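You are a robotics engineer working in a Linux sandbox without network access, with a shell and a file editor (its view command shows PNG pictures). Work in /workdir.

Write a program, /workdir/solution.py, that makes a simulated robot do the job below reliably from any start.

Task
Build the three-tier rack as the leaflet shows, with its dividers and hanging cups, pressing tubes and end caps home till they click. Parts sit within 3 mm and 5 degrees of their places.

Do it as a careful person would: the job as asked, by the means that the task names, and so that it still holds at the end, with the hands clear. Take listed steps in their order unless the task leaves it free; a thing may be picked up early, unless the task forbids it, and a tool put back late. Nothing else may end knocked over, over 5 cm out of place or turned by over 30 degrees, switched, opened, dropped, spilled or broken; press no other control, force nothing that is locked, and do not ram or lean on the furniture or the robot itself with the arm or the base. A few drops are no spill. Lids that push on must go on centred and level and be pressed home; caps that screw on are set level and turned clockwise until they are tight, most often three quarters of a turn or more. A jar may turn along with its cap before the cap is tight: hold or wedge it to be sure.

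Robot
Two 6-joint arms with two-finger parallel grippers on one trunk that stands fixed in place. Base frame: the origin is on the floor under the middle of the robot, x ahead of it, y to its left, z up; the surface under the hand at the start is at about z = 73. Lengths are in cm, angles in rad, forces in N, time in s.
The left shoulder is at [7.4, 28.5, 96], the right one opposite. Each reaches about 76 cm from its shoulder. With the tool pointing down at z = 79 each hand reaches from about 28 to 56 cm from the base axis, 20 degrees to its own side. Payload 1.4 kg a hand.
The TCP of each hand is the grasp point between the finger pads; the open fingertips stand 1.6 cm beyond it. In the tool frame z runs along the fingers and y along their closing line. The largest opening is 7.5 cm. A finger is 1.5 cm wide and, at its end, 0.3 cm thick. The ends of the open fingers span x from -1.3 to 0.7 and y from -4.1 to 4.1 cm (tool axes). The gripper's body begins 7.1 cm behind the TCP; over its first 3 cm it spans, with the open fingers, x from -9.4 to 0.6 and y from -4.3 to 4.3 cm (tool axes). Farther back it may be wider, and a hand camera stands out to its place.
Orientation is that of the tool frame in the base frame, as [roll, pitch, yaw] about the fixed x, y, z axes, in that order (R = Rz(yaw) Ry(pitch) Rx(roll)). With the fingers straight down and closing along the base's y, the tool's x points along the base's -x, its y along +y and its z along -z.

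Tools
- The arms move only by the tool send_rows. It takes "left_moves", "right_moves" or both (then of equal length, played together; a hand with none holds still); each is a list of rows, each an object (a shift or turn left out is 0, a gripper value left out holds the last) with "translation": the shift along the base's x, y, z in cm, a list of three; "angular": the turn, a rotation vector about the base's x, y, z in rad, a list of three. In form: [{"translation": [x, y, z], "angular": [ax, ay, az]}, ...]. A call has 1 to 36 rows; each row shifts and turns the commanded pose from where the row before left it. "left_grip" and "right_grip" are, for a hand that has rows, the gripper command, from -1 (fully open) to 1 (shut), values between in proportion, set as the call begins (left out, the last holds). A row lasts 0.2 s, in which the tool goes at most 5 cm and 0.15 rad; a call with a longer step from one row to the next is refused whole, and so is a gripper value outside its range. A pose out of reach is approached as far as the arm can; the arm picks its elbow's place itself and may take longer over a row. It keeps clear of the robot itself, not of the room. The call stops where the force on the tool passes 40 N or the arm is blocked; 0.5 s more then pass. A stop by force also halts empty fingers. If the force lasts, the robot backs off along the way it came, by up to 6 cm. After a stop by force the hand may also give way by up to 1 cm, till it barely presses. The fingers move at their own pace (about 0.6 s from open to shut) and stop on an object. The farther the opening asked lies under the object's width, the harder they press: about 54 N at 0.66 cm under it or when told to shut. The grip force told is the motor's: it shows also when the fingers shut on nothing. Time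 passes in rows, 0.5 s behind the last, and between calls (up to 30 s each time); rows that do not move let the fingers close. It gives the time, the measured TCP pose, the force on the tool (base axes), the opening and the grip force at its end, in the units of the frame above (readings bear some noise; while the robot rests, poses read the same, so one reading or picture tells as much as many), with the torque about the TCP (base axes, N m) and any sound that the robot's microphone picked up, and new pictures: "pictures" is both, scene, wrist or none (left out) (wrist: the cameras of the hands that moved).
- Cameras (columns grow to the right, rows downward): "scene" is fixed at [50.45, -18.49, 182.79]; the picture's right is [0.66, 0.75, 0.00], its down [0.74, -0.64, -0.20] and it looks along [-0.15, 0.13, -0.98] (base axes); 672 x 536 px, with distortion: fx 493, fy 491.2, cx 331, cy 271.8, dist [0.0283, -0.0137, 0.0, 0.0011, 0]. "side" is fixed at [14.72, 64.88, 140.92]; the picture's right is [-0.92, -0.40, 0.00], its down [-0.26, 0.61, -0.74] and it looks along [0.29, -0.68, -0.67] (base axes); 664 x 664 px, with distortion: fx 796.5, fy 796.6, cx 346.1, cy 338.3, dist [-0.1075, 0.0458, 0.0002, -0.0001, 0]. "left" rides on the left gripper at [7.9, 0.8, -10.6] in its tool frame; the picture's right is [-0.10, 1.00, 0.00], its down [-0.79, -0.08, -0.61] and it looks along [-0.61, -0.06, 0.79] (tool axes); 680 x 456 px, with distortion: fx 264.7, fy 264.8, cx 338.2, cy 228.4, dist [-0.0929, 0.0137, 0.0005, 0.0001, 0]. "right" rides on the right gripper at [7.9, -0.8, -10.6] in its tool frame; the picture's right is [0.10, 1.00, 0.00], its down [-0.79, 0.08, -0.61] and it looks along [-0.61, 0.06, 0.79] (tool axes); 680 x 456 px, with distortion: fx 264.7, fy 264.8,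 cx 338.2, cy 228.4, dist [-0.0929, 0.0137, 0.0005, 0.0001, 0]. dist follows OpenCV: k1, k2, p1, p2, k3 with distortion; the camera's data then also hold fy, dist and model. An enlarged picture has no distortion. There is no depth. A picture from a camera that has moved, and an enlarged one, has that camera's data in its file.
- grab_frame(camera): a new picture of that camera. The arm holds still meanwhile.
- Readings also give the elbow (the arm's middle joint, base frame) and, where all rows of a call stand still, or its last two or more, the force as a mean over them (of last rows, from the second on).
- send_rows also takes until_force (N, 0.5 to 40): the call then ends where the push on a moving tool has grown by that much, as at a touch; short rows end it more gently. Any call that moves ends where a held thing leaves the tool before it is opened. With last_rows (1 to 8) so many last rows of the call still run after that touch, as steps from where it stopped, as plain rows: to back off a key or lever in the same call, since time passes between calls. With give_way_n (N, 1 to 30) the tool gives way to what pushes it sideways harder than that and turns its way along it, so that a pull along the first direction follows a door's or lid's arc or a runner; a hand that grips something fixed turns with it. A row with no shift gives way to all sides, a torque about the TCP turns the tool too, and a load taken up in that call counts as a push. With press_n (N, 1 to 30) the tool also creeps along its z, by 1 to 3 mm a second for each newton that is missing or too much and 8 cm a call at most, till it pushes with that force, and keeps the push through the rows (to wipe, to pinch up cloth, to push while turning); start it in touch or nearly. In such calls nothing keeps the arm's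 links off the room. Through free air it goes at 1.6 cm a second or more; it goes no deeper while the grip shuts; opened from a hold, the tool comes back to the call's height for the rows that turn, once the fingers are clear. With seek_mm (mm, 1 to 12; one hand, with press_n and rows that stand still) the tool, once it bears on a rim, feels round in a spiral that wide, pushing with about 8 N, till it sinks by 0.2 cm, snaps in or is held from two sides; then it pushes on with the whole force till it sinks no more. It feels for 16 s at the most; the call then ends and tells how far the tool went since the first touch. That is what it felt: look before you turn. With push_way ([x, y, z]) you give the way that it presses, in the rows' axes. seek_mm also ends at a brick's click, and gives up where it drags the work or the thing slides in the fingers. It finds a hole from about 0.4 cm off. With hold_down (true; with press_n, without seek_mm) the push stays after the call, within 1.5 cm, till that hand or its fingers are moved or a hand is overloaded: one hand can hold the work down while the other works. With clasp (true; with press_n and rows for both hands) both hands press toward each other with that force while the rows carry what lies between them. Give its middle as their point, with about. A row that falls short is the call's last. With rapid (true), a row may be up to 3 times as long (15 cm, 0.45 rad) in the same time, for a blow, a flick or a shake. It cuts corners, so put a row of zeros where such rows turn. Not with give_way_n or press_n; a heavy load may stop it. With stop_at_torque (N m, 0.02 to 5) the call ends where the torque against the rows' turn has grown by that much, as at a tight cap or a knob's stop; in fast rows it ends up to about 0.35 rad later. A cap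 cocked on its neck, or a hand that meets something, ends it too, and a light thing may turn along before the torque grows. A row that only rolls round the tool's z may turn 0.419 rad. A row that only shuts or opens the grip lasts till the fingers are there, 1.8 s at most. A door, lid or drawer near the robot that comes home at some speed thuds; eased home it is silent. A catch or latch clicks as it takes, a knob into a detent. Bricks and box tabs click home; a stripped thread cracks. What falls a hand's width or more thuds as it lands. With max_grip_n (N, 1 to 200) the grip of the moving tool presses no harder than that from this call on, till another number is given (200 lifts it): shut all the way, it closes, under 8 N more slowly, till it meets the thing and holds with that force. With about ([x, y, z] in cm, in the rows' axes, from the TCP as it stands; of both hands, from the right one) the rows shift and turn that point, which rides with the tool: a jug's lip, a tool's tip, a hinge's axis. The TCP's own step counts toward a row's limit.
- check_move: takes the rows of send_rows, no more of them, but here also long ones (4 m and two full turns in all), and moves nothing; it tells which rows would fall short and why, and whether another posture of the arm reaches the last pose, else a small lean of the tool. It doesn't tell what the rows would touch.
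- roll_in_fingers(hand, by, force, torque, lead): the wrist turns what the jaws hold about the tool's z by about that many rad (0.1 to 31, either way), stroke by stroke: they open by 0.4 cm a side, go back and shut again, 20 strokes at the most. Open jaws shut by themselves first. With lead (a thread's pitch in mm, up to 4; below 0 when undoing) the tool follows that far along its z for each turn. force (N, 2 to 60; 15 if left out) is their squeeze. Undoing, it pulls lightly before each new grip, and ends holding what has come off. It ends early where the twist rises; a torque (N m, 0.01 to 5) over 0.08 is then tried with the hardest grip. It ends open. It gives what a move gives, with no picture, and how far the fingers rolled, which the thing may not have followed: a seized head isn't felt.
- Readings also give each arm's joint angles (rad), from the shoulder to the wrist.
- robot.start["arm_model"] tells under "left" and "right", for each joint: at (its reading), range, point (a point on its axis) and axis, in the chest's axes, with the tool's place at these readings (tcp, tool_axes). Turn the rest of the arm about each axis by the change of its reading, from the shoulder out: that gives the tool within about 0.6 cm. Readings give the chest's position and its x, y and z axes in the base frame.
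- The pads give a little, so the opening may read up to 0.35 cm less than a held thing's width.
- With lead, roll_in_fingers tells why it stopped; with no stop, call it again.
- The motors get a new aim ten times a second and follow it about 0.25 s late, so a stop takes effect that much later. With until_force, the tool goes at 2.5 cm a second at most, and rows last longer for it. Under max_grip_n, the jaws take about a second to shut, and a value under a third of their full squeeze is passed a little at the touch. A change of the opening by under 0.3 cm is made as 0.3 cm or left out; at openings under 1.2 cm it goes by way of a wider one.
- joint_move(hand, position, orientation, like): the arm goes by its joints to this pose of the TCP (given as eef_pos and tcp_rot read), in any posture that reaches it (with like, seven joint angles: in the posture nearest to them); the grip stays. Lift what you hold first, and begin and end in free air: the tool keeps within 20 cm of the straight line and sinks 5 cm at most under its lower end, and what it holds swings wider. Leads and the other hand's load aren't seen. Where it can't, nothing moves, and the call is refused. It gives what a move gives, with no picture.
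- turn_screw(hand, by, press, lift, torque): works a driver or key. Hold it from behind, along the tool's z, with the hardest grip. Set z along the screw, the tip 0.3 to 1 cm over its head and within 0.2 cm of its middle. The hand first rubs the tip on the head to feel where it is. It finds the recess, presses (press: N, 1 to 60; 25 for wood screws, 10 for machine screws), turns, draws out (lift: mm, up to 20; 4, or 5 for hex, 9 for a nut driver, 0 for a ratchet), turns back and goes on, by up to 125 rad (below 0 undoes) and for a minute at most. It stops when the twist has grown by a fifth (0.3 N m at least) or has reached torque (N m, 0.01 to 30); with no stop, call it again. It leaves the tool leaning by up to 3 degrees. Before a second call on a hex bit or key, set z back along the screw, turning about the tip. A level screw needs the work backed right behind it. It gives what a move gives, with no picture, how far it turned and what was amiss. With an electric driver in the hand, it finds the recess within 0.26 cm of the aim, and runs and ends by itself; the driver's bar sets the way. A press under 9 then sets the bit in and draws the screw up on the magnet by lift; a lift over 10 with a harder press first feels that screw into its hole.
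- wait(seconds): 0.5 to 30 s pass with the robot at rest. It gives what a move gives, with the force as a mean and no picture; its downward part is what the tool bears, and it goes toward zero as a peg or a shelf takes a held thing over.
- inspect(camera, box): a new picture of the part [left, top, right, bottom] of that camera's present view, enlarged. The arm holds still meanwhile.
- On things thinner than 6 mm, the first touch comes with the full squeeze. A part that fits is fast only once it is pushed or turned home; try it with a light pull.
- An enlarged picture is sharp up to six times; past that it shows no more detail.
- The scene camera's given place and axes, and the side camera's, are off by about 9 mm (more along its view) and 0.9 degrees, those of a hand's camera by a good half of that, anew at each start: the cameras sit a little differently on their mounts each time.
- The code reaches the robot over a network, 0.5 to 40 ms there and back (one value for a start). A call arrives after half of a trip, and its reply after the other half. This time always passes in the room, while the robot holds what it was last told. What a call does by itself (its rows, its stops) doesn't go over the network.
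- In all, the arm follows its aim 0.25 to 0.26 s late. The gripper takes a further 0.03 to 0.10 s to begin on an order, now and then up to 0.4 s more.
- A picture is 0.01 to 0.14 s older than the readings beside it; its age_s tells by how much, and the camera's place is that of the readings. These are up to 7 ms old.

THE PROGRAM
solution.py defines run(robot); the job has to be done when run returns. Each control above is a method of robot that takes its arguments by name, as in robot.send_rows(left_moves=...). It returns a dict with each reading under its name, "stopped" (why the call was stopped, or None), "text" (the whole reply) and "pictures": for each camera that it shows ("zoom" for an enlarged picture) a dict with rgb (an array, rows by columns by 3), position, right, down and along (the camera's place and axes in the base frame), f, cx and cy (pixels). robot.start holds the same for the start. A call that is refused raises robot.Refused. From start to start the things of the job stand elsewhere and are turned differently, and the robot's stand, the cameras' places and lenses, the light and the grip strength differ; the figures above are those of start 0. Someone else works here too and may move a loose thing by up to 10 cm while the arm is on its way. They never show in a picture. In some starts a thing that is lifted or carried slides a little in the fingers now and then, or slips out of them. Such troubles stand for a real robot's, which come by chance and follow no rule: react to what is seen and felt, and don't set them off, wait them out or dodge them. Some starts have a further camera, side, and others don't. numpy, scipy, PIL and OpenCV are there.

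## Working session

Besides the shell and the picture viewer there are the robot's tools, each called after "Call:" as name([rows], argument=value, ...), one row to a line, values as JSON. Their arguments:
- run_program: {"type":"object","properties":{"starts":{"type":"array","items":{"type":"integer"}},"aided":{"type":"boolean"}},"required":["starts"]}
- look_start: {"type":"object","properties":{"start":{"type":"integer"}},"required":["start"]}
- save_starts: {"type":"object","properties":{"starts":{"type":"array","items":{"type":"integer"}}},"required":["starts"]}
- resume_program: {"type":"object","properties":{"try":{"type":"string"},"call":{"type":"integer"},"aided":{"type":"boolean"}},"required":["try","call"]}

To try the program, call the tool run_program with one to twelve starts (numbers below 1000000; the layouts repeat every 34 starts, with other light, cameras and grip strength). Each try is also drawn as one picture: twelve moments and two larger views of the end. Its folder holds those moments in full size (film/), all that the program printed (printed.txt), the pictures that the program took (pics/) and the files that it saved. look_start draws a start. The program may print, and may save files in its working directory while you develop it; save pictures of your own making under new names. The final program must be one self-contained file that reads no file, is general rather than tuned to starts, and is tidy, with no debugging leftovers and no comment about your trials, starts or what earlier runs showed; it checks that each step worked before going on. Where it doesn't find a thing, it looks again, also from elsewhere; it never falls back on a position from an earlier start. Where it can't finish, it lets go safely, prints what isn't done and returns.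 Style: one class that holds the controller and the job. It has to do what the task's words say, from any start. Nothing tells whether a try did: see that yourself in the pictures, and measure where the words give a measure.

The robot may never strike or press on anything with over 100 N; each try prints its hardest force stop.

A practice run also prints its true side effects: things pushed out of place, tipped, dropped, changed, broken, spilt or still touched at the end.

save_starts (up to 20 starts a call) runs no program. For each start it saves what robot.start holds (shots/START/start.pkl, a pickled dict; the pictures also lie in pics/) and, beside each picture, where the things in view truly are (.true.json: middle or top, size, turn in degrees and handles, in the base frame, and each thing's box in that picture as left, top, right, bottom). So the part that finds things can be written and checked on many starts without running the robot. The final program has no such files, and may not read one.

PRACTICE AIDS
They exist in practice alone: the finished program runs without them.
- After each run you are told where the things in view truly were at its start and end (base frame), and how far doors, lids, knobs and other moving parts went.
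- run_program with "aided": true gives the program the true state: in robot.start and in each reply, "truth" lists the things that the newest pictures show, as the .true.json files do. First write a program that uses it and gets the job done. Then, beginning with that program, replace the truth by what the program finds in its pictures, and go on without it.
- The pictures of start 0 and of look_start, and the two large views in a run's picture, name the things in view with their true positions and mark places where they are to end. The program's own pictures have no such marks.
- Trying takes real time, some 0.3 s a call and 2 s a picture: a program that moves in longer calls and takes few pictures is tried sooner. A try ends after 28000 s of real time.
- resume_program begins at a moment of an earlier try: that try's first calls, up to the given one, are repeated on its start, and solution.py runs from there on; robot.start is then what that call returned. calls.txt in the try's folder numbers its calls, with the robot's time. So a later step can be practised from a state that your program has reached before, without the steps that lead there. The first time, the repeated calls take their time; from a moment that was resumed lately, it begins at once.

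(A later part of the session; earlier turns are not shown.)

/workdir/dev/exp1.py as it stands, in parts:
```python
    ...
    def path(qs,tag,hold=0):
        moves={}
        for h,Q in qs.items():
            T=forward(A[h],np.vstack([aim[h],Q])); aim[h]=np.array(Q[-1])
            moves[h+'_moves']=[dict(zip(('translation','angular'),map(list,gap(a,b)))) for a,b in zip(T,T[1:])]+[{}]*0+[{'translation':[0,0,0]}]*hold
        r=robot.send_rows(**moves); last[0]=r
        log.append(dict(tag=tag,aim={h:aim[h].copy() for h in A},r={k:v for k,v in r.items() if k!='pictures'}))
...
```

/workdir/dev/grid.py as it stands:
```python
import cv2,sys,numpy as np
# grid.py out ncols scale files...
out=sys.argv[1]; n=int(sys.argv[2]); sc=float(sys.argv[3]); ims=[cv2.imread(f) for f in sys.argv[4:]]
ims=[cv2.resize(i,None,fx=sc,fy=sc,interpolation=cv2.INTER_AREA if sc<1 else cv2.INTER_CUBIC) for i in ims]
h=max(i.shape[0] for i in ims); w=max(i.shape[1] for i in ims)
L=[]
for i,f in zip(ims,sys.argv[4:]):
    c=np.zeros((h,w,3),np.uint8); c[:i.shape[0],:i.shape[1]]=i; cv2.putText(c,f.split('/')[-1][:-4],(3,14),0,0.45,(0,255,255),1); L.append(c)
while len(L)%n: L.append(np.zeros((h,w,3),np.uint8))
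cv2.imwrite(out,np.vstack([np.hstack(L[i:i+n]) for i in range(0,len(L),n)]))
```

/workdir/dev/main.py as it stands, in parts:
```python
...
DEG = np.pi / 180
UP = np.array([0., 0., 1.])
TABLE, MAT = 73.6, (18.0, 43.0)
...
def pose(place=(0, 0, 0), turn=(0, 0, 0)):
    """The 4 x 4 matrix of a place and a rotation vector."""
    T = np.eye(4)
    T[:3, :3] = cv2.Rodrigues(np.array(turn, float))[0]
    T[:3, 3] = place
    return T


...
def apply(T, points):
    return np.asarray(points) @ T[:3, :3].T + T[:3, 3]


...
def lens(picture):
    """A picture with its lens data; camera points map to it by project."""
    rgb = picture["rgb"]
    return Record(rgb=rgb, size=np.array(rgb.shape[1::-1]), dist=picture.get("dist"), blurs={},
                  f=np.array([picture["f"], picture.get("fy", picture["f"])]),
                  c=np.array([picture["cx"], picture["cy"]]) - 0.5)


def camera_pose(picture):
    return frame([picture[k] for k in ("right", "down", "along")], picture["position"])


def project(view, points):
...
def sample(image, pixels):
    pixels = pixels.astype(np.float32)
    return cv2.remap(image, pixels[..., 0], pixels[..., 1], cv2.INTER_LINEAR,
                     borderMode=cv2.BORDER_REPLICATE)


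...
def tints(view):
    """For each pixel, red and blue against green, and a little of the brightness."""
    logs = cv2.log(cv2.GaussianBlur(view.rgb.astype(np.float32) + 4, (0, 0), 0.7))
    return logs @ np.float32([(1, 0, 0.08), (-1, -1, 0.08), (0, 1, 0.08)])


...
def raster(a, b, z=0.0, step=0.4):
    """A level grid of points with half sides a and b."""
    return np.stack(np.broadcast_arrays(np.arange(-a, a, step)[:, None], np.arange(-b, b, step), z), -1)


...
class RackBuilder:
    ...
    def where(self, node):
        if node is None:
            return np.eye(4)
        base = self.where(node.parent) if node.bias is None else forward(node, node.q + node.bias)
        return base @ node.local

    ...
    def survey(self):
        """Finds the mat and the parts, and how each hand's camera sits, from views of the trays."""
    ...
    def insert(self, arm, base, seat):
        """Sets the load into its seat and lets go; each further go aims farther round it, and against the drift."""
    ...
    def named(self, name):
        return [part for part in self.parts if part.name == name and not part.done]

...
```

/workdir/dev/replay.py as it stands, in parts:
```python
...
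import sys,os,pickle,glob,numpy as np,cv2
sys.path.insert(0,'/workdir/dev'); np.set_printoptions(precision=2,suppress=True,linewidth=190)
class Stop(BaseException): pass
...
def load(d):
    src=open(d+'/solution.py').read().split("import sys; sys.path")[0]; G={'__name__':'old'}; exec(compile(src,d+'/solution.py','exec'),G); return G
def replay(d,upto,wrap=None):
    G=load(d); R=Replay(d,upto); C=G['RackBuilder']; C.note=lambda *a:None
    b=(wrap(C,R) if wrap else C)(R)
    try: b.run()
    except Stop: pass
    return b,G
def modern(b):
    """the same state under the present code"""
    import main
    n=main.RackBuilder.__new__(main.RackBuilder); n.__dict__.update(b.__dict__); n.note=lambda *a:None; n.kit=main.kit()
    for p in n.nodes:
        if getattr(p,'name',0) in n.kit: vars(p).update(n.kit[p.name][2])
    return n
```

```bash
cd /workdir && ls shots | wc -l; ls shots | sort -n | tr '\n' ' '; grep -l "shots" dev/*.py | tr '\n' ' '; grep -n "^MAT\|^TABLE" dev/src/*.py; grep -E "locate white" runs/026_start137/log.txt | sed 's/\[[^]]*\]$//' | awk '$(NF-1)>0.5 && $NF>-0.3' | head; tail -30 runs/026_start144/log.txt | cut -c1-170
```

```text
54
0 1 2 3 4 5 6 7 8 9 10 11 12 13 14 15 16 17 18 19 20 21 22 23 24 25 26 27 28 29 30 31 32 33 500 501 502 503 504 505 506 507 508 509 510 511 512 513 514 515 516 517 518 519 dev/c1.py dev/c2.py dev/c3.py dev/c4.py dev/c5.py dev/c6.py dev/devhooks.py dev/exp2.py dev/exp3.py dev/exp4.py dev/f3.py dev/fake.py dev/h1.py dev/h2.py dev/h3.py dev/k1.py dev/mont.py dev/state.py dev/summ.py dev/summ2.py dev/t1.py dev/t2.py dev/t6.py dev/t7.py dev/t8.py dev/u1.py dev/u12.py dev/u5.py dev/src/a_geom.py:23:TABLE, MAT = 73.6, (18.0, 43.0)
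  69    67 locate white tube [ 17.123 -13.586  74.264] 0.58 0.256 
  74    67 locate white tube [ 18.727 -12.004  74.262] 0.515 -0.013 
 140   103 locate white tube [12.438  1.889 74.255] 0.573 0.194 
 146   103 locate white tube [ 16.895 -45.68   74.205] 0.504 -0.161 
 147   103 locate white tube [14.835  2.328 74.18 ] 0.576 0.452 
 361   363 locate white tube [ 45.04  -43.048  74.307] 0.696 -0.256 
 371   368 locate white tube [17.654 17.449 74.307] 0.648 0.427 
 461   463 locate white tube [17.501 -8.953 74.321] 0.569 0.453 
 514   508 locate white tube [28.392 12.206 74.342] 0.627 0.072 
 571   574 locate white tube [27.704 12.241 74.36 ] 0.598 0.086 
 666   905    fit scene cap n 108 q 0.85 s 2.5 blur 11.7 [-0.658 -0.006  0.175 -0.241 -0.    -0.   ]
 666   905    fit scene cap n 109 q 0.26 s 0.9 blur 11.7 [-2.144 -0.341  0.203  0.039 -0.    -0.   ]
 666   905    fit scene cap n 110 q 0.42 s 0.5 blur 11.8 [-1.221  0.286 -0.112  0.029 -0.    -0.   ]
 666   905 locate cap [ 45.682 -13.552  74.378] 0.852 0.957 [1.799 1.799 0.951 1.03 ]
 666   905 TROUBLE no grasp takes the cap to its place
 668   905    fit scene holder n 228 q 0.89 s 1.3 blur 2.3 [-0.123  0.066  0.475 -0.    -0.001  0.001]
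 669   905    fit scene cap n 48 q 0.00 s 0.0 blur 2.5 [-0.001  0.     0.005  0.     0.     0.   ]
 669   905    fit scene cap n 46 q 0.00 s 0.0 blur 2.5 [-0.002  0.001  0.012  0.     0.     0.   ]
 669   905    fit scene cap n 46 q 0.00 s 0.0 blur 2.5 [ 0.001 -0.001 -0.006  0.    -0.     0.   ]
 669   905    fit scene cap n 48 q 0.00 s 0.0 blur 2.5 [ 0.004  0.001 -0.015 -0.     0.    -0.   ]
 669   905 unpack {'cap': array([-0.428, -0.425, -0.414, -0.389])}
 670   905    fit scene cap n 108 q 0.85 s 1.0 blur 11.7 [-0.671 -0.11   0.133  0.102 -0.     0.   ]
 670   905    fit scene cap n 108 q 0.85 s 2.5 blur 11.7 [-0.684 -0.08   0.25  -0.242 -0.001 -0.   ]
 670   905    fit scene cap n 108 q 0.59 s 3.7 blur 11.7 [ 5.495  1.767  0.124  0.317  0.    -0.   ]
 670   905    fit scene cap n 110 q 0.40 s 0.3 blur 11.7 [-0.512  0.052 -0.1   -0.004 -0.     0.   ]
 670   905 locate cap [ 45.674 -13.56   74.379] 0.852 0.958 [1.81  1.809 1.422 1.006]
 670   905 TROUBLE no grasp takes the cap to its place
 672   905    fit scene holder n 228 q 0.90 s 1.0 blur 2.3 [-0.115  0.063  0.46  -0.    -0.001  0.001]
 673   905    fit scene cap n 48 q 0.00 s 0.0 blur 2.5 [-0.004  0.004  0.016 -0.     0.    -0.   ]
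 673   905    fit scene cap n 46 q 0.00 s 0.0 blur 2.5 [ 0.001 -0.    -0.005 -0.    -0.    -0.   ]
 673   905    fit scene cap n 46 q 0.00 s 0.0 blur 2.5 [-0.     0.    -0.001 -0.    -0.     0.   ]
 673   905    fit scene cap n 48 q 0.00 s 0.0 blur 2.5 [ 0.003 -0.001 -0.012 -0.    -0.    -0.   ]
 673   905 unpack {'cap': array([-0.43 , -0.425, -0.413, -0.387])}
 674   905    fit scene cap n 108 q 0.85 s 1.0 blur 11.6 [-0.586 -0.081  0.118  0.102  0.    -0.   ]
 674   905    fit scene cap n 108 q 0.85 s 2.5 blur 11.5 [-0.607 -0.059  0.227 -0.242 -0.    -0.   ]
 674   905    fit scene cap n 109 q 0.29 s 0.6 blur 11.6 [ 1.11   0.377 -0.09   0.04  -0.    -0.   ]
 674   905    fit scene cap n 110 q 0.43 s 0.4 blur 11.6 [-0.216 -0.021 -0.073  0.027 -0.    -0.   ]
 674   905 locate cap [ 45.669 -13.566  74.38 ] 0.852 0.953 [1.805 1.803 0.921 0.967]
 674   905 TROUBLE no grasp takes the cap to its place
 674   905 cpu 53.113
```

```bash
cd /workdir && grep -E "PICK|locate cap" runs/026_start144/log.txt | head -8 | cut -c1-150; python3 -c "
import pickle,numpy as np
np.set_printoptions(precision=2,suppress=True)
for n,T,p in pickle.load(open('runs/026_start144/survey.pkl','rb')):
  if p!='holder' and n!='divider': print(n,T[:3,3],T[:3,2],round(np.degrees(np.arctan2(T[1,0],T[0,0]))),p)
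"; python3 dev/grid.py /tmp/g.jpg 2 1 $(ls runs/026_start144/pics/*scene.png | tail -1) runs/026_start144/ov/0674.jpg
```

```text
  22     9 locate cap [ 46.898 -11.638  74.656] 0.852 0.93 [1.782 1.781 0.953 0.942]
  23     9 locate cap [ 48.34  -35.633  74.656] 0.774 0.948 [1.721 1.704 1.121 1.716]
  39    51 PICK cup left [24.964 -2.896 77.361] z [-0.131 -0.484 -0.865] strain 0.0 cost 0.321 w 5.0 to [40.38  20.13  73.601 -0.     0.    -0.055]
  59    78 PICK cup left [33.43  12.778 77.893] z [-0.044 -0.169 -0.985] strain 0.001 cost 0.796 w 0.25 to [29.851 18.741 73.595 -0.    -0.    -1.206]
  78   107 PICK cream tray right [44.614 -3.025 76.6  ] z [ 0.173 -0.002 -0.985] strain 0.0 cost 0.264 w 0.25 to [34.    -0.709 73.601 -0.    -0.    -
  97   130 PICK divider left [45.239 27.012 77.47 ] z [ 0.173  0.001 -0.985] strain 0.0 cost 0.513 w 0.4 to [33.961  1.977 73.996 -0.001  0.002 -1.568
 131   173 PICK divider left [45.276 31.619 77.469] z [ 0.173  0.002 -0.985] strain 0.0 cost 0.513 w 0.4 to [34.043 -3.248 73.992 -0.001  0.001 -1.572
 164   220 PICK white tube left [55.75  26.907 83.63 ] z [ 0.253  0.432 -0.866] strain 0.0 cost 0.215 w 1.6 to [38.033 -9.529 77.19  -0.002  0.    -1.
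green tray [30.14 36.46 73.6 ] [ 0. -0.  1.] 76 mat
pink tray [ 29.91 -29.48  73.6 ] [0. 0. 1.] 85 mat
cream tray [44.77  4.75 73.6 ] [0. 0. 1.] 90 mat
cup [25.   -2.76 73.6 ] [0. 0. 1.] -15 mat
cup [32.11 13.68 73.6 ] [-0.  0.  1.] 75 mat
holder [ 45.07 -24.34  73.6 ] [-0.  0.  1.] 0 mat
holder [ 55.6  -24.42  73.6 ] [-0.  0.  1.] 0 mat
holder [56.01 33.81 73.6 ] [-0. -0.  1.] 0 mat
divider holder [45.46 33.86 73.6 ] [ 0. -0.  1.] 0 mat
cap [ 46.85 -12.93  74.65] [-0.6 -0.8 -0. ] 58 mat
cap [ 46.88 -37.67  74.65] [0.81 0.59 0.  ] 36 mat
mat [41.42  5.29 73.6 ] [0. 0. 1.] -1 None
```

View /tmp/g.jpg

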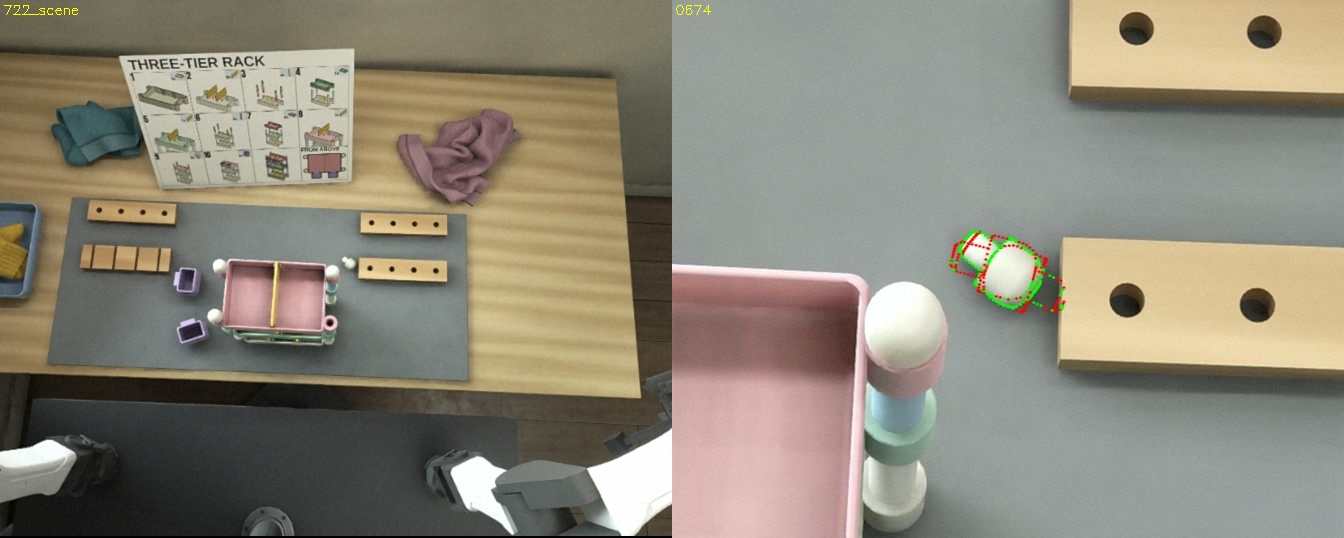

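```bash
cd /workdir && cat > dev/w5.py <<'EOF'
import sys; sys.path.insert(0,'/workdir/dev')
from replay import *
d=sys.argv[1]
def wrap(C,R):
    class W(C):
        def taking(s,part,extra):
            r=super().taking(part,extra); print(R.n,part.name,s.where(part)[:3,3],len(extra),r); return r
        def install(s,name,base,seat):
            if name in('divider','cap'):
                for c in s.named('cap'):
                    if c.parent is s.table: print(R.n,'before',name,s.where(c)[:3,3],s.where(c)[:3,2],C.taking(s,c,[]))
            return super().install(name,base,seat)
    return W
b,G=replay(d,658,wrap)
import main,copy
n=modern(b); c=n.named('cap')[0]
for v in(0,.5,1,1.7):
    n.variety=v; print(v,n.taking(c,[]))
n.variety=0
allp=list(n.parts)
for name in('holder','pink tray','cap','green tray'):
    n.parts=[p for p in allp if p.name!=name or p is c]; print('without',name,n.taking(c,[]))
EOF
python3 dev/w5.py runs/026_start144
```

```text
39 cup [25.   -2.76 73.6 ] 0 0.07691365729666573
39 cup [25.   -2.76 73.6 ] 1 inf
59 cup [32.05 13.71 73.6 ] 0 0.06767017878185762
59 cup [32.05 13.71 73.6 ] 1 inf
78 cap [ 46.82 -12.83  74.65] 0 inf
78 cap [ 46.82 -12.83  74.65] 1 inf
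78 cap [ 46.9  -37.59  74.65] 0 1.5908704051618927
78 cap [ 46.9  -37.59  74.65] 1 1.5908704051618927
97 before divider [ 46.76 -12.9   74.64] [-0.6 -0.8 -0. ] inf
97 before divider [ 46.81 -37.66  74.64] [0.81 0.59 0.  ] 1.590868212868349
131 before divider [ 46.77 -12.93  74.63] [-0.6 -0.8 -0. ] inf
131 before divider [ 46.82 -37.7   74.63] [0.81 0.59 0.  ] 1.5908699642298376
327 before divider [ 46.65 -12.95  74.53] [-0.6 -0.8 -0. ] inf
327 before divider [ 46.68 -37.7   74.53] [0.81 0.59 0.  ] 1.590873115503247
525 before divider [ 46.55 -13.1   74.42] [-0.6 -0.8 -0. ] inf
525 before divider [ 46.49 -37.87  74.42] [0.81 0.58 0.  ] 1.5907100167697874
562 before cap [ 46.53 -13.09  74.38] [-0.6 -0.8 -0. ] inf
562 before cap [ 46.48 -37.85  74.38] [0.81 0.58 0.  ] 1.5907116079074248
598 before cap [ 46.53 -13.12  74.37] [-0.6 -0.8 -0. ] inf
598 before cap [ 46.48 -37.89  74.37] [0.81 0.58 0.  ] 1.590681225786521
626 before cap [ 46.55 -13.13  74.37] [-0.6 -0.8 -0. ] inf
626 before cap [ 46.49 -37.91  74.37] [0.81 0.58 0.  ] 1.5906656461369075
657 before cap [ 46.52 -13.13  74.38] [-0.6 -0.8 -0. ] inf
0 inf
0.5 inf
1 inf
1.7 inf
without holder 2.2717950785294363
without pink tray inf
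without cap inf
without green tray inf
```

```bash
cd /workdir && sed -n '/^def cap_shape/,/^def cup/p' dev/src/a_geom.py; sed -n '/^def hand_shape/,/^def limb/p' dev/src/c_arm.py; sed -n '/^def clearance/,/^def /p' dev/src/a_geom.py | head -30
```

```text
def cap_shape():
    """Its origin is the middle of the head's underside; the dome shows no creases."""
    cap = turned([(0.38, -1.2), (0.55, -1.0), (0.55, 0)], [(1.05, 0), (1.05, 1.2), (0.85, 1.6), (0.4, 1.8)])
    cap.edges[cap.edges[:, 2] > 0.5, 9] = 0
    return cap


def cup_shape():
```

```bash
cd /workdir && cat dev/src/c_arm.py | sed -n 40,93p; sed -n '/^def clearance/,/^$/p' dev/src/*.py | head -30; sed -n '/^def hand_shape/,/^def finger_edges/p' dev/src/*.py
```

```text
def inverse(arm, T):
    """Joint angles for tool poses T; out of reach, the elbow comes out straight."""
    move, s = T @ inv(arm.home), arm.side
    wrist = move[..., :3, :3] @ arm.points[4] + move[..., :3, 3] - arm.points[0]
    yaw = np.arctan2(wrist[..., 1], wrist[..., 0])
    M = Rotation.from_rotvec(-yaw[..., None] * UP).as_matrix() @ move[..., :3, :3]
    pitch = np.arctan2(-s * M[..., 0, 1], -s * M[..., 2, 1])
    shoulder, upper, fore, last = np.diff(arm.points[:5], axis=0) @ (1j, 0, 1)
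    span = wrist[..., 2] + 1j * norm(wrist[..., :2], axis=-1) - shoulder - last * np.exp(1j * pitch)
    cosine = (abs(span) ** 2 - abs(upper) ** 2 - abs(fore) ** 2) / abs(2 * upper * fore)
    elbow = np.arccos(cosine.clip(-1, 1)) - np.angle(fore / upper)
    lean = np.angle(span / (upper + fore * np.exp(1j * elbow)))
    return np.stack([-s * yaw, lean, elbow, np.angle(np.exp(1j * (pitch - lean - elbow))),
                     np.arccos(M[..., 1, 1].clip(-1, 1)),
                     np.arctan2(-s * M[..., 1, 0], s * M[..., 1, 2])], -1)


def joint_rates(arm, q):
    """The tool's twist about the base's origin per unit of each joint angle."""
    S = [T @ S @ inv(T) for T, S in zip(links(arm.screws, q), arm.screws)]
    return np.array(S)[:, (0, 1, 2, 2, 0, 1), (3, 3, 3, 1, 2, 0)].T


def strain(arm, q):
    """Grows as joints near their limits or the elbow straightens; 1 or more is out of reach."""
    low, high = arm.limits.T + [(0, 0, 0.45, 0, 0.25, 0), (0, 0, 0, 0, -0.25, 0)]
    return np.clip(1.2 - np.minimum(q - low, high - q) / 0.35, 0, None).max(-1) ** 2


def limb_shapes(arm):
    """Upper arm, forearm and wrist link, with all joints at zero."""
    ball = corners((-3.4, -4, -3.4), (3.4, 4, 3.4))
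    shoulder, elbow, pitch, wrist = arm.points[1:5, None] + ball
    bodies = (shoulder, elbow), (elbow, pitch), (pitch, wrist - (5.5, 0, 0), wrist)
    return [shape([], np.vstack(body)) for body in bodies]


def clearance(points, obstacles, reach=3.0):
    """How far, up to reach, each point keeps off the (pose, shape) obstacles."""
    flat = points.reshape(-1, 3)
    x, y, z = flat.T.copy()
    room = np.full(len(flat), reach, float)
    for T, body in obstacles:
        box = apply(T, body.box)
        low, high = box.min(0) - reach, box.max(0) + reach
        i = np.flatnonzero((x > low[0]) & (x < high[0]) & (y > low[1]) & (y < high[1])
                           & (z > low[2]) & (z < high[2]))
        local = apply(inv(T), flat[i]).T
        for s in body.solids if len(i) else ():
            d = abs(local - s.centre[:, None]) - s.half[:, None]
            room[i] = np.minimum(room[i], norm(np.maximum(d, 0), axis=0) + np.minimum(d.max(0), 0))
    return room.reshape(points.shape[:-1])
def clearance(points, obstacles, reach=3.0):
    """How far, up to reach, each point keeps off the (pose, shape) obstacles."""
    flat = points.reshape(-1, 3)
    x, y, z = flat.T.copy()
    room = np.full(len(flat), reach, float)
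    for T, body in obstacles:
        box = apply(T, body.box)
        low, high = box.min(0) - reach, box.max(0) + reach
        i = np.flatnonzero((x > low[0]) & (x < high[0]) & (y > low[1]) & (y < high[1])
                           & (z > low[2]) & (z < high[2]))
        local = apply(inv(T), flat[i]).T
        for s in body.solids if len(i) else ():
            d = abs(local - s.centre[:, None]) - s.half[:, None]
            room[i] = np.minimum(room[i], norm(np.maximum(d, 0), axis=0) + np.minimum(d.max(0), 0))
    return room.reshape(points.shape[:-1])

def hand_shape(width, side):
    """Fingers, gripper body, wrist motors, and last the camera on its stick."""
    y = width / 2
    rings = [corners((-9.5, y, -7.6), (1.0, y + 3.4, -6))] + finger_rings(width)
    rings[1][1, 1] = y + 1.9
    finger = [np.r_[rings[0], rings[1]], np.r_[rings[1], rings[2]],
              np.r_[rings[2], rings[4], rings[4] + (0, 0, 0.05)]]
    return shape([], *finger, *(f * (1, -1, 1) for f in finger),
                 corners((-9.5, -4.6, -9.4), (1.0, 4.6, -6.8)), corners((-7.6, -3.3, -22), (-1.2, 3.3, -9)),
                 corners((-2, side * 0.8 - 0.7, -13.5), (8, side * 0.8 + 0.7, -12)),
                 corners((6.9, side * 0.8 - 1.4, -14.1), (10.3, side * 0.8 + 1.4, -10.6)))


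@cache
def hand_skin(side):
    """Points on the shut hand, and how each moves as the fingers open."""
    points = [skin(s.points, pitch) for s, pitch in zip(hand_shape(0, side).solids, (2, 1.2, 0.6) * 2 + (2.5, 3, 2, 2))]
    opening = np.repeat([0.5] * 3 + [-0.5] * 3 + [0] * 4, list(map(len, points)))
    return np.vstack(points), opening[:, None] * (0, 1, 0)


# ---------------------------------------------------------------- pictures

def lens(picture):
    """A picture with its lens data; camera points map to it by project."""
    rgb = picture["rgb"]
    return Record(rgb=rgb, size=np.array(rgb.shape[1::-1]), dist=picture.get("dist"), blurs={},
                  f=np.array([picture["f"], picture.get("fy", picture["f"])]),
                  c=np.array([picture["cx"], picture["cy"]]) - 0.5)


def camera_pose(picture):
    return frame([picture[k] for k in ("right", "down", "along")], picture["position"])


def project(view, points):
    u = points[..., :2] / np.maximum(points[..., 2:], 0.5)
    if view.dist is not None:
        k1, k2, p1, p2 = view.dist[:4]
        x, y = u[..., 0], u[..., 1]
        r2 = np.minimum(x * x + y * y, 4)
        k = 1 + k1 * r2 + k2 * r2 * r2
        u = np.stack([x * k + 2 * p1 * x * y + p2 * (r2 + 2 * x * x),
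                      y * k + 2 * p2 * x * y + p1 * (r2 + 2 * y * y)], -1)
    return u * view.f + view.c


GAMMA = 1.8


def blurred(view, sigma):
    if sigma not in view.blurs:
        view.blurs[sigma] = cv2.GaussianBlur(((view.rgb.astype(np.float32) + 20) / 128) ** GAMMA, (0, 0), sigma)
    return view.blurs[sigma]


def sample(image, pixels):
    pixels = pixels.astype(np.float32)
    return cv2.remap(image, pixels[..., 0], pixels[..., 1], cv2.INTER_LINEAR,
                     borderMode=cv2.BORDER_REPLICATE)


def hidden(points, blockers):
    """Which points, in camera axes, lie behind a (pose, solids) blocker."""
    out = np.zeros(len(points), bool)
    rays = unit(points)
    for T, solids in blockers:
        centres = apply(T, [s.centre for s in solids])
        radii = norm([s.half for s in solids], axis=1)
        near = (rays @ centres.T) ** 2 > (centres ** 2).sum(1) - radii ** 2
        for k in np.flatnonzero(near.any(0)):
            i = np.flatnonzero(near[:, k] & ~out)
            normals = solids[k].planes[:, :3] @ T[:3, :3].T
            room = normals @ T[:3, 3] - solids[k].planes[:, 3] - 0.04
            rate = points[i] @ normals.T
            t = room / np.where(abs(rate) < 1e-9, 1e-9, rate)
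            out[i] = np.where(rate < 0, t, 0).max(1) < np.where(rate >= 0, t, 1).min(1)
    return out


def outline(view, T, edges, up, blockers=()):
    """The edge points that show when the shape has pose T in camera axes.

    Each gets its normal in the picture, and the side that should be the
    brighter one because it faces up (0 where that is unknown).
    """
    eye = unit(inv(T)[:3, 3] - edges[:, :3])
    a, b = (eye * edges[:, 3:6]).sum(1), (eye * edges[:, 6:9]).sum(1)
    keep = np.where(edges[:, 9] > 0, np.maximum(a, b) > 0.03, a * b < 0)
    X = apply(T, edges[:, :3])
    u = project(view, X[keep])
    keep[keep] = (X[keep, 2] > 2) & (u > 4).all(1) & (u < view.size - 5).all(1)
    keep[keep] = ~hidden(apply(T, edges[keep, 10:]), blockers)
    edges, X, a, b = edges[keep], X[keep], a[keep], b[keep]
    tangent = unit(np.cross(edges[:, 3:6], edges[:, 6:9])) @ T[:3, :3].T
    tangent = unit(project(view, X + 0.02 * tangent) - project(view, X))
    l1, l2 = edges[:, 3:6] @ up, edges[:, 6:9] @ up
    light = np.where(a > 0.1, l1, 0.6 * (l2 < 0.6) * l2 / 0.6) - np.where(b > 0.1, l2, (l1 < 0.6) * l1)
    return Record(points=edges[:, :3], normals=tangent[:, ::-1] * (1, -1), kept=keep,
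                  bright=np.sign(light) * (abs(light) > 0.25) * edges[:, 9])


def find_edges(view, pixels, line, reach):
    """Offset and contrast of the likeliest picture edge along each normal."""
    sigma = 0.8 if reach < 4 else 1.2 if reach < 8 else 1.8
    steps = np.arange(-reach - 2, reach + 3)
    path = pixels[:, None] + steps[:, None] * line.normals[:, None]
    side = 2 * sigma * line.normals[:, None, ::-1] * (1, -1)
    strips = [sample(blurred(view, sigma), path + k * side) for k in (-1, 0, 1)]
    total = sum(strips)
    light = total.mean(1, keepdims=True) / 3 * GAMMA
    slope = (total[:, 2:] - total[:, :-2]) / 6 / light
    skew = (strips[2] - strips[0])[:, 1:-1] / (4 * sigma) / light
    strength = np.sqrt((slope ** 2).mean(-1)) * sigma
    merit = strength - 1.5 * np.sqrt((skew ** 2).mean(-1)) * sigma
    merit *= np.where(line.bright[:, None] * slope.mean(-1) < 0, 0.3, 1)
    peak = (strength[:, 1:-1] >= strength[:, :-2]) & (strength[:, 1:-1] > strength[:, 2:])
    merit = np.clip(merit[:, 1:-1], 0, 0.05) * peak
    best = (merit * np.exp(-1.4 * (steps[2:-2] / reach) ** 2)).argmax(1)
    rows = np.arange(len(pixels))
    a, b, c = (strength[rows, best + k] for k in range(3))
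    fine = np.clip((a - c) / np.minimum(2 * (a - 2 * b + c), -1e-6), -0.5, 0.5)
    return best - reach + fine, merit[rows, best]


def edge_maps(view, shrink):
    """Edge strength for 16 signed and 8 unsigned directions, spread a little."""
    key = "maps", shrink
    if key not in view.blurs:
        image = cv2.resize(cv2.log(blurred(view, 1.2)) / GAMMA, None, fx=1 / shrink, fy=1 / shrink,
                           interpolation=cv2.INTER_AREA)
        gx, gy = (cv2.Sobel(image, -1, *order, scale=1 / 8) for order in ((1, 0), (0, 1)))
        xx, yy, xy = (gx * gx).mean(-1), (gy * gy).mean(-1), (gx * gy).mean(-1)
        size = np.sqrt(np.hypot(xx - yy, 2 * xy))
        angle = np.arctan2(2 * xy, xx - yy) / 2
        angle += np.pi * (gx.mean(-1) * np.cos(angle) + gy.mean(-1) * np.sin(angle) < 0)
        sector, size = angle * 8 / np.pi, size ** 2 / (size ** 2 + 0.02 ** 2)
        maps = [size * np.clip(1.7 - abs((sector - k + 8) % 16 - 8), 0, 1) for k in range(16)]
        maps += [maps[k] + maps[k + 8] for k in range(8)]
        view.blurs[key] = np.stack([cv2.GaussianBlur(cv2.dilate(m.astype(np.float32), None), (0, 0), 0.8)
                                    for m in maps])
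    return view.blurs[key]


def edge_score(view, shrink, points, line, pick):
    """Mean edge strength under each set of camera points."""
    maps = edge_maps(view, shrink)
    normals, bright = line.normals[pick], line.bright[pick]
    sector = np.round(np.arctan2(normals[:, 1], normals[:, 0]) * 8 / np.pi).astype(int)
    sector = np.where(bright == 0, 16 + sector % 8, (sector + 8 * (bright < 0)) % 16)
    u = np.floor((project(view, points) + 0.5) / shrink).astype(int)
    return maps[sector, u[..., 1].clip(0, maps.shape[1] - 1), u[..., 0].clip(0, maps.shape[2] - 1)].mean(-1)


def coarse_search(view, T, cov, line, blur):
    """The best twist out of rounds of random ones, drawn ever closer."""
    rng = np.random.default_rng(0)
    pick = rng.permutation(len(line.points))[:130]
    root = np.linalg.cholesky(cov)
    draws = 1.3 * rng.normal(size=(3000 if blur > 12 else 600, 6))
    for shrink in (8, 6, 4, 4, 2, 2)[0 if blur > 30 else 2 if blur > 8 else 4:]:
        x = draws @ root.T
        turn = T[:3, :3] @ Rotation.from_rotvec(x[:, 3:]).as_matrix()
        points = line.points[pick] @ turn.transpose(0, 2, 1) + apply(T, x[:, :3])[:, None]
        score = edge_score(view, shrink, points, line, pick) - 0.002 * (draws ** 2).sum(1)
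        best = draws[np.argsort(-score)[:25]]
        spread = 0.4 * np.cov(best.T) + 0.0004 * np.eye(6)
        draws = np.r_[best, best[rng.integers(0, 12, 700)] + rng.multivariate_normal(np.zeros(6), spread, 700)]
    return root @ draws[0]


def pixel_rates(view, T, line):
    """The edge points' pixels, and their motion along the normals per twist."""
    X = apply(T, line.points)
    u = project(view, X)
    rate = np.stack([((project(view, X + 1e-3 * e) - u) * line.normals).sum(1) for e in np.eye(3)], 1)
    rate = 1e3 * rate @ T[:3, :3]
    return u, np.c_[rate, np.cross(line.points, rate)]


def fit_shape(view, prior, cov, edges, up, blockers):
    """Fits a shape's pose in camera axes, given a prior and its covariance.

    blockers(T) lists what may hide the shape when it has pose T. The result
    holds the share of edge points that were found, and what the picture says
    about the twist from the prior, in information form.
    """
    line = outline(view, prior, edges, up, blockers(prior))
    if len(line.points) < 25:
        return None
    cov = cov + 1e-8 * np.eye(6)
    rates = pixel_rates(view, prior, line)[1]
    blur = np.sqrt(((rates @ cov) * rates).sum(1).mean())
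    x = coarse_search(view, prior, cov, line, blur) if blur > 2 else np.zeros(6)
    T = prior @ pose(x[:3], x[3:])
    for stage, reach in enumerate((7, 5, 4, 3, 3)):
        if stage == 3 or (stage == 0 and blur > 2):
            line = outline(view, T, edges, up, blockers(T))
            if len(line.points) < 25:
                return None
        u, rates = pixel_rates(view, T, line)
        offset, merit = find_edges(view, u, line, reach)
        x, step = twist(inv(prior) @ T), np.zeros(6)
        for _ in range(4):
            miss = offset - rates @ step
            weight = np.minimum(merit / 0.02, 1) ** 2 / (1 + (miss / (0.2 * reach)) ** 2) ** 1.5
            weight /= 1.5 + len(weight) / 150
            info = (rates.T * weight) @ rates
            pull = (rates.T * weight) @ (offset + rates @ x)
            step = np.linalg.solve(info + inv(cov), pull) - x
        T = T @ pose(step[:3], step[3:])
    found = (abs(offset - rates @ step) < 1.6) & (merit > 0.005)
    x = x + step
    return Record(T=T, info=info, pull=pull, quality=found.mean(), found=found, line=line,
                  surprise=np.sqrt(x @ inv(cov) @ x), blur=blur)


def better(fit, other):
    """By how much a fit finds more edge points than another, both in share and in number."""
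    return min(fit.quality, fit.found.sum() / len(other.found)) - other.quality


TINTS = {"mat": (0, 0, 0), "shade": (0, 0, -0.12), "wood": (0.23, -0.3, 0.02), "cream": (0.04, -0.08, 0.13),
         "white": (0.08, -0.12, 0.02), "dun": (0.07, -0.17, -0.08), "green": (-0.23, -0.16, 0.04),
         "pink": (0.33, 0.05, 0.08), "yellow": (0.22, -0.62, -0.02), "blue": (-0.1, 0.1, -0.03),
         "purple": (0.15, 0.24, -0.05)}
PALE = "cream white dun"


def tints(view):
    """For each pixel, red and blue against green, and a little of the brightness."""
    logs = cv2.log(cv2.GaussianBlur(view.rgb.astype(np.float32) + 4, (0, 0), 0.7))
    return logs @ np.float32([(1, 0, 0.08), (-1, -1, 0.08), (0, 1, 0.08)])


def likeness(view, tint):
    """For each pixel, the odds that it has this tint rather than another, given the mat's grey."""
    if tint not in view.blurs:
< truncated lines 309-1356 >
...       raise RuntimeError(f"the {part.name} is not where it was put")

    def fetch(self, name, goal):
        """The best move of such a part to the goal, after turning it on the mat if need be."""
        parts = [arm.load for arm in self.arms if arm.load] or self.named(name)
        parts.sort(key=lambda part: norm(self.where(part)[:2, 3] - goal[:2, 3]))
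        for _ in range(3 * bool(parts)):
            for part in parts:
                move, = self.moves(part, [goal])
                if move.cost < np.inf:
                    return move
            self.shift(self.stopover(parts[0], goal))
        raise RuntimeError(f"no grasp takes the {name} to its place" if parts else f"no {name} is to be found")

    def seated(self, arm, base, seat, way=np.eye(4)):
        """The tool pose at which the load is in its seat, or at a pose on its way there."""
        return self.where(base) @ seat @ way @ inv(arm.load.local)

    def approach(self, arm, base, seat):
        """Brings the load over its seat, and the other hand's camera to where it sees both."""
        part, other = arm.load, self.other(arm)
        self.travel(arm, shifted(self.seated(arm, base, seat, part.way[0]), 1.8 * UP))
        lowest = part.skin[part.skin[:, 2] < part.skin[:, 2].min() + 2.5]
        points = apply(self.where(base) @ seat @ part.way[0], lowest[self.rng.permutation(len(lowest))[:40]])
        tools = self.seated(arm, base, seat) @ raised(0, -BACK)
        self.grip(other, OPEN)
        self.watch(other, points, [body for q in inverse(arm, tools) for body in self.robot_shapes(arm, q)])

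    def line_up(self, arm, base, seat):
        """Looks at the load and its seat from two sides, and moves till the one is over the other."""
        part = arm.load
        mates = [p for p in self.parts if p is base or p.parent is base and p.name.endswith("tube")]
        self.loosen(self.base, (0.1, 0.1, 0, 0, 0, 0.01))
        for _ in range(4):
            seen = np.any([self.look(each.eye, *mates, part) for each in (arm, self.other(arm))], 0)
            if not seen[:-1].any():
                self.lose(self.base)
                raise RuntimeError("the rack is not where it was")
            if not seen[-1]:
                raise RuntimeError(f"the {part.name} does not show in the fingers")
            T = self.seated(arm, base, seat, part.way[0])
            if norm(gap(T, self.where(arm))[0] * (1, 1, 0.5)) < 0.25:
                return
            if self.glide(arm, T, pace=0.6)[2] > 0.9:
                raise RuntimeError(f"something is in the {part.name}'s way")
            self.trim(arm)

    def lead_in(self, arm, base, seat, aside):
        """Leads the load into its seat, aiming a little aside; tells whether it got past the rim."""
        part = arm.load
        axes = (self.where(base) @ seat)[:3, :part.tight]
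        way = [shifted(self.seated(arm, base, seat, step), axes @ aside[:part.tight]) for step in part.way]
        self.settle(arm, way[0], axes)
        for T in way[1:]:
            if self.glide(arm, T, pace=0.3)[2] > 0.7 and T is not way[-1]:
                return False
        for _ in range(5 * (part.name == "cup")):
            for each in self.arms:
                self.look(each.eye, base, part)
            if self.settle(arm, self.seated(arm, base, seat, part.way[-1]), axes, 0.07):
                break
        return True

    def press(self, arm, base, seat):
        """Pushes the load down, ever harder till it clicks; tells whether it is deep in its seat."""
        part, point, home = arm.load, (self.where(base) @ seat)[:3, 3], self.seated(arm, base, seat)
        down = unit(0.08 * unit((self.where(base)[:3, 3] - point) * (1, 1, 0)) * (part.force > 0) - UP)
        height = gap(home, self.where(arm))[0][2]
        if height < 0.45 and part.name == "cup":
            return True
        arm.sag = np.zeros(6)
        with suppress(RuntimeError):
            for force in np.arange(3, part.force + 4, 2.5):
                self.push(arm, shifted(home, max(height, 0) * UP), point, force * down)
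                height = gap(home, self.where(arm))[0][2]
                if self.clicked or height > 0.8 and force > 5 or height < -1.2:
                    break
        self.push(arm, shifted(home, max(height, 0) * UP), point, 2 * self.clicked * down)
        return -1.2 < height < 0.5

    def regrip(self, arm, base, seat):
        """Takes the load higher up while it stands in its seat, lest the fingers bear on the rim."""
        part = arm.load
        self.grip(arm, arm.opening)
        self.glide(arm, shifted(self.seated(arm, base, seat), 0.55 * UP))
        self.grip(arm, 0)
        self.put(part, arm, inv(self.where(arm)) @ self.where(base) @ seat @ pose(0.15 * UP), GRIPPED)
        if arm.width < arm.hold / 2:
            self.release(arm, base)
            raise RuntimeError(f"the fingers missed the {part.name}")

    def go_home(self, arm, base, seat, aside):
        """One go at setting the load into its seat; tells whether it is home."""
        clicks, self.clicked = arm.load.force > 0, False
        try:
            deep = self.lead_in(arm, base, seat, aside) and self.press(arm, base, seat)
            if deep and clicks and not self.clicked:
                self.note("REGRIP", arm.load.name)
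                self.regrip(arm, base, seat)
                self.press(arm, base, seat)
        except RuntimeError:
            if not (clicks and self.clicked and arm.load):
                raise
        return self.clicked if clicks else deep

    def insert(self, arm, base, seat):
        """Sets the load into its seat and lets go; each further go aims farther round it, and against the drift."""
        part, turn, drift = arm.load, self.rng.uniform(0, 2 * np.pi), np.zeros(2)
        self.approach(arm, base, seat)
        for go in range(5):
            self.line_up(arm, base, seat)
            aside = 0.1 * go ** 0.5 * np.array([np.cos(turn + 2.4 * go), np.sin(turn + 2.4 * go)])
            if self.go_home(arm, base, seat, aside - drift):
                part.done = part.force > 0
                self.release(arm, base)
                if part.done and not self.clicked:
                    part.done = False
                    raise RuntimeError(f"the {part.name} has come loose")
                return
            if not part.force:
                drift += 0.7 * np.clip((inv(self.where(base) @ seat) @ self.where(part))[:2, 3] - aside, -0.3, 0.3)
            self.note("AGAIN", part.name, drift)
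            self.glide(arm, shifted(self.seated(arm, base, seat, part.way[0]), 0.8 * UP), pace=0.6)
            self.loosen(part, np.multiply(SLIPPED, 0.3))
        raise RuntimeError(f"the {part.name} does not go in")

    def shows_seated(self, eye, part):
        """Whether a picture shows a part where it is thought to be, and no better askew."""
        view = self.portrait(eye, [part.parent, part])
        if view is None or not self.refine(view, part.parent):
            return False
        fit, wide = self.fit(view, part), self.fit(view, part, part, ASKEW)
        if fit is None or fit.quality < 0.6 or wide and better(wide, fit) > 0.15:
            return False
        self.update(fit.H, fit.info, fit.pull, fit.floor)
        return True

    def check(self, part, seat, eyes):
        """Makes sure by sight that a part sits in its seat; a cup may also be off along its wall."""
        part.done = False
        self.put(part, part.parent, seat, (0.04, 0.04, 0.04, 0.01, 0.01, 0.005))
        self.cov[part.slot.start, part.slot.start] += 0.06 * (part.name == "cup")
        for arm in [None] + self.arms:
            if arm:
                self.watch(arm, apply(self.where(part), part.skin[::5]))
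                eyes = [arm.eye, self.other(arm).eye]
            if any([self.shows_seated(eye, part) for eye in eyes]):
                off = (inv(seat) @ part.local)[0, 3]
                self.note("seated", part.name, eyes[0].name, self.where(part.parent)[1, 0] * np.array([seat[0, 3], off * seat[0, 0]]), gap(seat, part.local)[0][1:])
                if abs(off) > 0.17 + self.variety / 15:
                    part.lead -= 0.6 * off
                    raise RuntimeError(f"the {part.name} sits {abs(off):.1f} cm beside its place")
                part.done = True
                return
        self.loosen(part, ASKEW)
        if not any([self.look(each.eye, part.parent, part)[1] for each in self.arms]):
            self.lose(part)
        raise RuntimeError(f"the {part.name} does not sit in its place")

    def install(self, name, base, seat):
        """Brings a part of that name into a seat of the base, unless one has clicked in there."""
        part = self.occupant(base, seat)
        if part and part.done:
            return part
        move = self.fetch(name, self.where(base) @ seat)
        arm, part, seat = move.arm, move.part, inv(self.where(base)) @ move.goal
        self.pick(move)
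        self.insert(arm, base, seat @ pose((part.lead, 0, 0)))
        if not part.done:
            self.check(part, seat, [arm.eye, self.other(arm).eye])
        self.put(part, base, seat, SEATED)
        return part

    def recover(self):
        """Gets the hands clear, gives up a grasp that keeps failing, and looks for what is missing."""
        for arm in self.arms:
            if arm.load and arm.width < arm.hold / 2:
                self.lose(arm.load)
                arm.load = None
            if self.room(arm, (arm.q + arm.bias)[None], self.bulk(arm), self.obstacles(arm))[0] < 1.2:
                with suppress(RuntimeError):
                    self.withdraw(arm)
            if arm.load and arm.load.name != "divider" and self.variety > 1:
                with suppress(RuntimeError):
                    self.shift(self.stopover(arm.load))
        self.search_everywhere()
        if self.base in self.missing and self.base.done:
            raise RuntimeError("the rack is not to be found")

    def attempt(self, step, *args):
        """Runs a step; after trouble it recovers and tries again, with more and more variety."""
        for count in range(ATTEMPTS):
            self.variety = 2 * count / ATTEMPTS
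            try:
                if count:
                    self.recover()
                return step(*args)
            except RuntimeError as error:
                self.note("TROUBLE", error)
                if count == ATTEMPTS - 1:
                    raise error

    # ------------------------------------------------------------ the job

    def named(self, name):
        return [part for part in self.parts if part.name == name and not part.done]

    def choose_site(self):
        """Where on the mat's near side the rack stands free and both arms reach its top."""
        mat = self.where(self.table)
        sites = np.array([pose((max(mat[0, 3] - MAT[0] + 7.5, 34), y, mat[2, 3]), np.pi / 2 * UP)
                          for y in mat[1, 3] + np.arange(-30, 30)])
        others = [(self.where(part), part.shape) for part in self.parts if part.name not in ("cream tray", "cup")]
        room = clearance(carried(sites, self.base.skin[::3]), others, 5).min(1)
        return sites[(abs(sites[:, 1, 3] + 1) + 2 * np.exp(3 - room)).argmin()]

    def lay_base(self):
        """Sets the base on its site, after clearing away loose parts that the rack would hem in."""
        site = self.choose_site()
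        rack = [fence(site, (-11, -6.4, 0), (11, 6.4, 3 * TRAY_HEIGHT + 18.5))]
        top = site @ pose((0, 0, 2 * TRAY_HEIGHT + 17.5))
        goals = {"cup": top @ HOOKS[0], "cap": top @ pose((*SOCKETS[-1], TRAY_HEIGHT))}
        for arm in self.arms:
            if arm.load:
                self.shift(self.stopover(arm.load, extra=rack * (arm.load is not self.base)))
        for part in self.named("cup") + [cap for cap in self.named("cap") if cap.parent is self.table]:
            free, hemmed = (self.taking(part, extra) for extra in ([], rack))
            if clearance(apply(self.where(part), part.skin), rack).min() < 1.7 or hemmed > free + 0.3:
                self.shift(self.stopover(part, goals[part.name], rack))
        self.shift(self.fetch("cream tray", site))
        self.base.done = True

    def merge_top(self, tray):
        """Makes one shape of the top tray, its caps and the tubes under it, which fits more surely."""
        posts = [part for part in self.parts if part.name in ("cap", "blue tube")]
        pieces = [(self.relative(part, tray)[0][:3, 3], part.shape) for part in [tray] + posts]
        tray.shape = shape([body.edges + np.r_[place, np.zeros(7), place] for place, body in pieces],
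                           *(s.points + place for place, body in pieces for s in body.solids))
        self.parts = [part for part in self.parts if part not in posts]

    def check_cups(self, tray, seats):
        """Checks both cups from above with the hands clear; one that was found off its place is hung anew."""
        cups = [self.install("cup", tray, seat) for seat in seats]
        for arm in self.arms:
            self.park(arm)
        for cup, seat in zip(cups, seats):
            self.check(cup, seat, [self.scene])

    def build(self):
        """The leaflet's steps in their order."""
        self.attempt(self.survey)
        self.attempt(self.lay_base)
        base = self.base
        for ribs, post, length, tray in (((-2.7, 2.7), "white tube", 10, "green tray"),
                                         ([0], "blue tube", 7.5, "pink tray"), ([0], "cap", 0, None)):
            for x in ribs:
                self.attempt(self.install, "divider", base, pose((x, 0, TRAY_FLOOR)))
            reach = self.arms[post != "white tube"].points[0]
            for x, y in sorted(SOCKETS, key=lambda s: -norm(apply(self.where(base), (*s, 0)) - reach)):
                self.attempt(self.install, post, base, pose((x, y, TRAY_HEIGHT)))
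            if tray:
                base = self.attempt(self.install, tray, base, pose((0, 0, TRAY_HEIGHT + length)))
        self.merge_top(base)
        seats = pose(turn=np.pi * UP * (self.where(base)[0, 1] > 0)) @ HOOKS
        for seat in seats:
            self.attempt(self.install, "cup", base, seat)
        self.attempt(self.check_cups, base, seats)

    def finish(self):
        """Lays down what a hand still holds, and takes both hands aside."""
        for arm in self.arms:
            with suppress(RuntimeError, self.robot.Refused):
                if arm.load:
                    self.shift(self.stopover(arm.load))
                self.park(arm)

    def run(self):
        try:
            self.build()
        except (RuntimeError, self.robot.Refused) as error:
            undone = ", ".join(part.name for part in self.nodes if not getattr(part, "done", True)
                               and not part.name.endswith("holder"))
            print(f"Stopped, as {error}. Not in place: {undone}.")
        self.finish()


def run(robot):
    RackBuilder(robot).run()
```

```bash
cd /workdir && cat > dev/w6.py <<'EOF'
"""top views of wood-ness for all known scene pictures"""
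import sys,glob,json,pickle,os; sys.path.insert(0,'/workdir/dev')
from replay import *
from main import *
out={}
def top(p,n,key):
    view=lens(p); X=apply(inv(camera_pose(p)),raster(45,75,TABLE,0.5)+(45,0,0)); u=project(view,X)
    ok=((u>0)&(u<view.size)&(abs(X[...,:2])<1.5*X[...,2:])).all(-1)
    out[key]=(sample(tints(view),u)*ok[...,None],sample(view.rgb,u)*ok[...,None].astype(np.uint8))
for d in sorted(glob.glob('runs/0[12]*_start*')):
    n=int(d.split('start')[1])
    f=sorted(glob.glob(d+'/pics/*scene.png'))
    if len(f)<2 or not os.path.exists(d+'/survey.pkl'): continue
    j=json.load(open(f[1][:-3]+'json'))
    if 'dist' not in j: continue
    top(dict(j,rgb=cv2.imread(f[1])[...,::-1].copy()),n,('run',n))
for d in glob.glob('shots/*'):
    n=int(d[6:]); top(pickle.load(open(d+'/start.pkl','rb'))['pictures']['scene'],n,('shot',n))
pickle.dump(out,open('/tmp/tops.pkl','wb')); print(len(out))
EOF
python3 dev/w6.py; cat > dev/w7.py <<'EOF'
import sys,json,pickle; sys.path.insert(0,'/workdir/dev')
from main import *
np.set_printoptions(precision=2,suppress=True,linewidth=190)
tops=pickle.load(open('/tmp/tops.pkl','rb')); P=raster(45,75,TABLE,0.5)+(45,0,0)
def truth(n):
    things=json.load(open(f'/workdir/shots/{n if n>=500 else n%34}/pics/000_scene.true.json'))['things']
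    w=np.array([t['centre'] for t in things if 'white' in t['name']]); yaw=[t['yaw'] for t in things if 'white' in t['name']][0]
    return (pose((*w.mean(0)[:2],TABLE),(np.radians(yaw+90))*UP)@pose((-14,-28,0)))[:2,3]
def rects(image,fn):
    x,y=np.mgrid[-125:126,-125:126]/2; S=[]
    for yaw in np.arange(-14,15,2)*DEG:
        w=(x+1j*y)*np.exp(-1j*yaw); S.append(cv2.filter2D(image,-1,fn(abs(w.real)-MAT[0],abs(w.imag)-MAT[1]),borderType=cv2.BORDER_CONSTANT))
    return np.max(S,0)
def rim(i,o):
    def f(a,b):
        out=np.maximum(a,b); A,B=(out<0)&(out>-i),(out>0)&(out<o); return A/A.sum()-B/B.sum()
    return f
def sides(i,o,k):
    def f(a,b):
        B=(a<0)&(b>0)&(b<o); return rim(i,i)(a,b)-k*B/B.sum()
    return f
for name,fn in (('old',rim(2,2)),('rim1',rim(1,1)),('sides1',sides(2,10,1)),('sides2',sides(2,10,2)),('1sides1',sides(1,10,1)),('1sides.5',sides(1,10,.5))):
    E=[];M=[]
    for key,(t,_) in tops.items():
        s=rects(-np.clip(t@np.float32((2,-2,0)),0,1),fn); c=truth(key[1]); b=np.unravel_index(s.argmax(),s.shape)
        E.append(P[b][:2]-c); d=P[...,0]-c[0]; near=abs(d)<3; M.append(s[near].max()-s[abs(d)>4.5].max())
    E=np.array(E);M=np.array(M);K=list(tops)
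    print(name,'x',np.percentile(E[:,0],[0,5,50,95,100]),'y',np.percentile(E[:,1],[0,50,100]),'margin',np.percentile(M*10,[0,2,10,50]),[K[i] for i in np.argsort(M)[:4]])
EOF
time python3 dev/w7.py
```

```text
117
old x [-6.39 -3.5  -0.98  1.01  2.  ] y [-5.25 -1.    2.5 ] margin [-0.17  0.17  1.45  2.84] [('shot', 504), ('shot', 32), ('shot', 508), ('run', 94)]
rim1 x [-5.89 -3.5  -0.98  1.    2.  ] y [-5.25 -1.    2.5 ] margin [-0.17  0.14  0.85  2.26] [('shot', 504), ('shot', 32), ('run', 94), ('shot', 508)]
sides1 x [-3.5  -3.   -0.89  1.01 39.  ] y [-5.25 -1.   22.  ] margin [-0.57  0.43  1.44  3.02] [('run', 137), ('shot', 504), ('shot', 32), ('shot', 508)]
sides2 x [-3.5  -3.   -0.88  1.11 33.  ] y [-17.5  -1.   22. ] margin [-3.34  0.02  1.41  3.01] [('run', 137), ('shot', 31), ('shot', 11), ('shot', 17)]
1sides1 x [-3.5  -3.09 -0.98  1.11 34.  ] y [-16.5  -1.   21.5] margin [-1.36  0.02  0.92  2.38] [('run', 137), ('shot', 31), ('run', 24), ('shot', 24)]
1sides.5 x [-3.5  -3.09 -0.98  1.    2.  ] y [-5.25 -1.    2.5 ] margin [0.01 0.05 0.88 2.35] [('shot', 504), ('run', 24), ('shot', 24), ('run', 137)]
real	0m58.970s
user	0m57.711s
sys	0m1.120s
```

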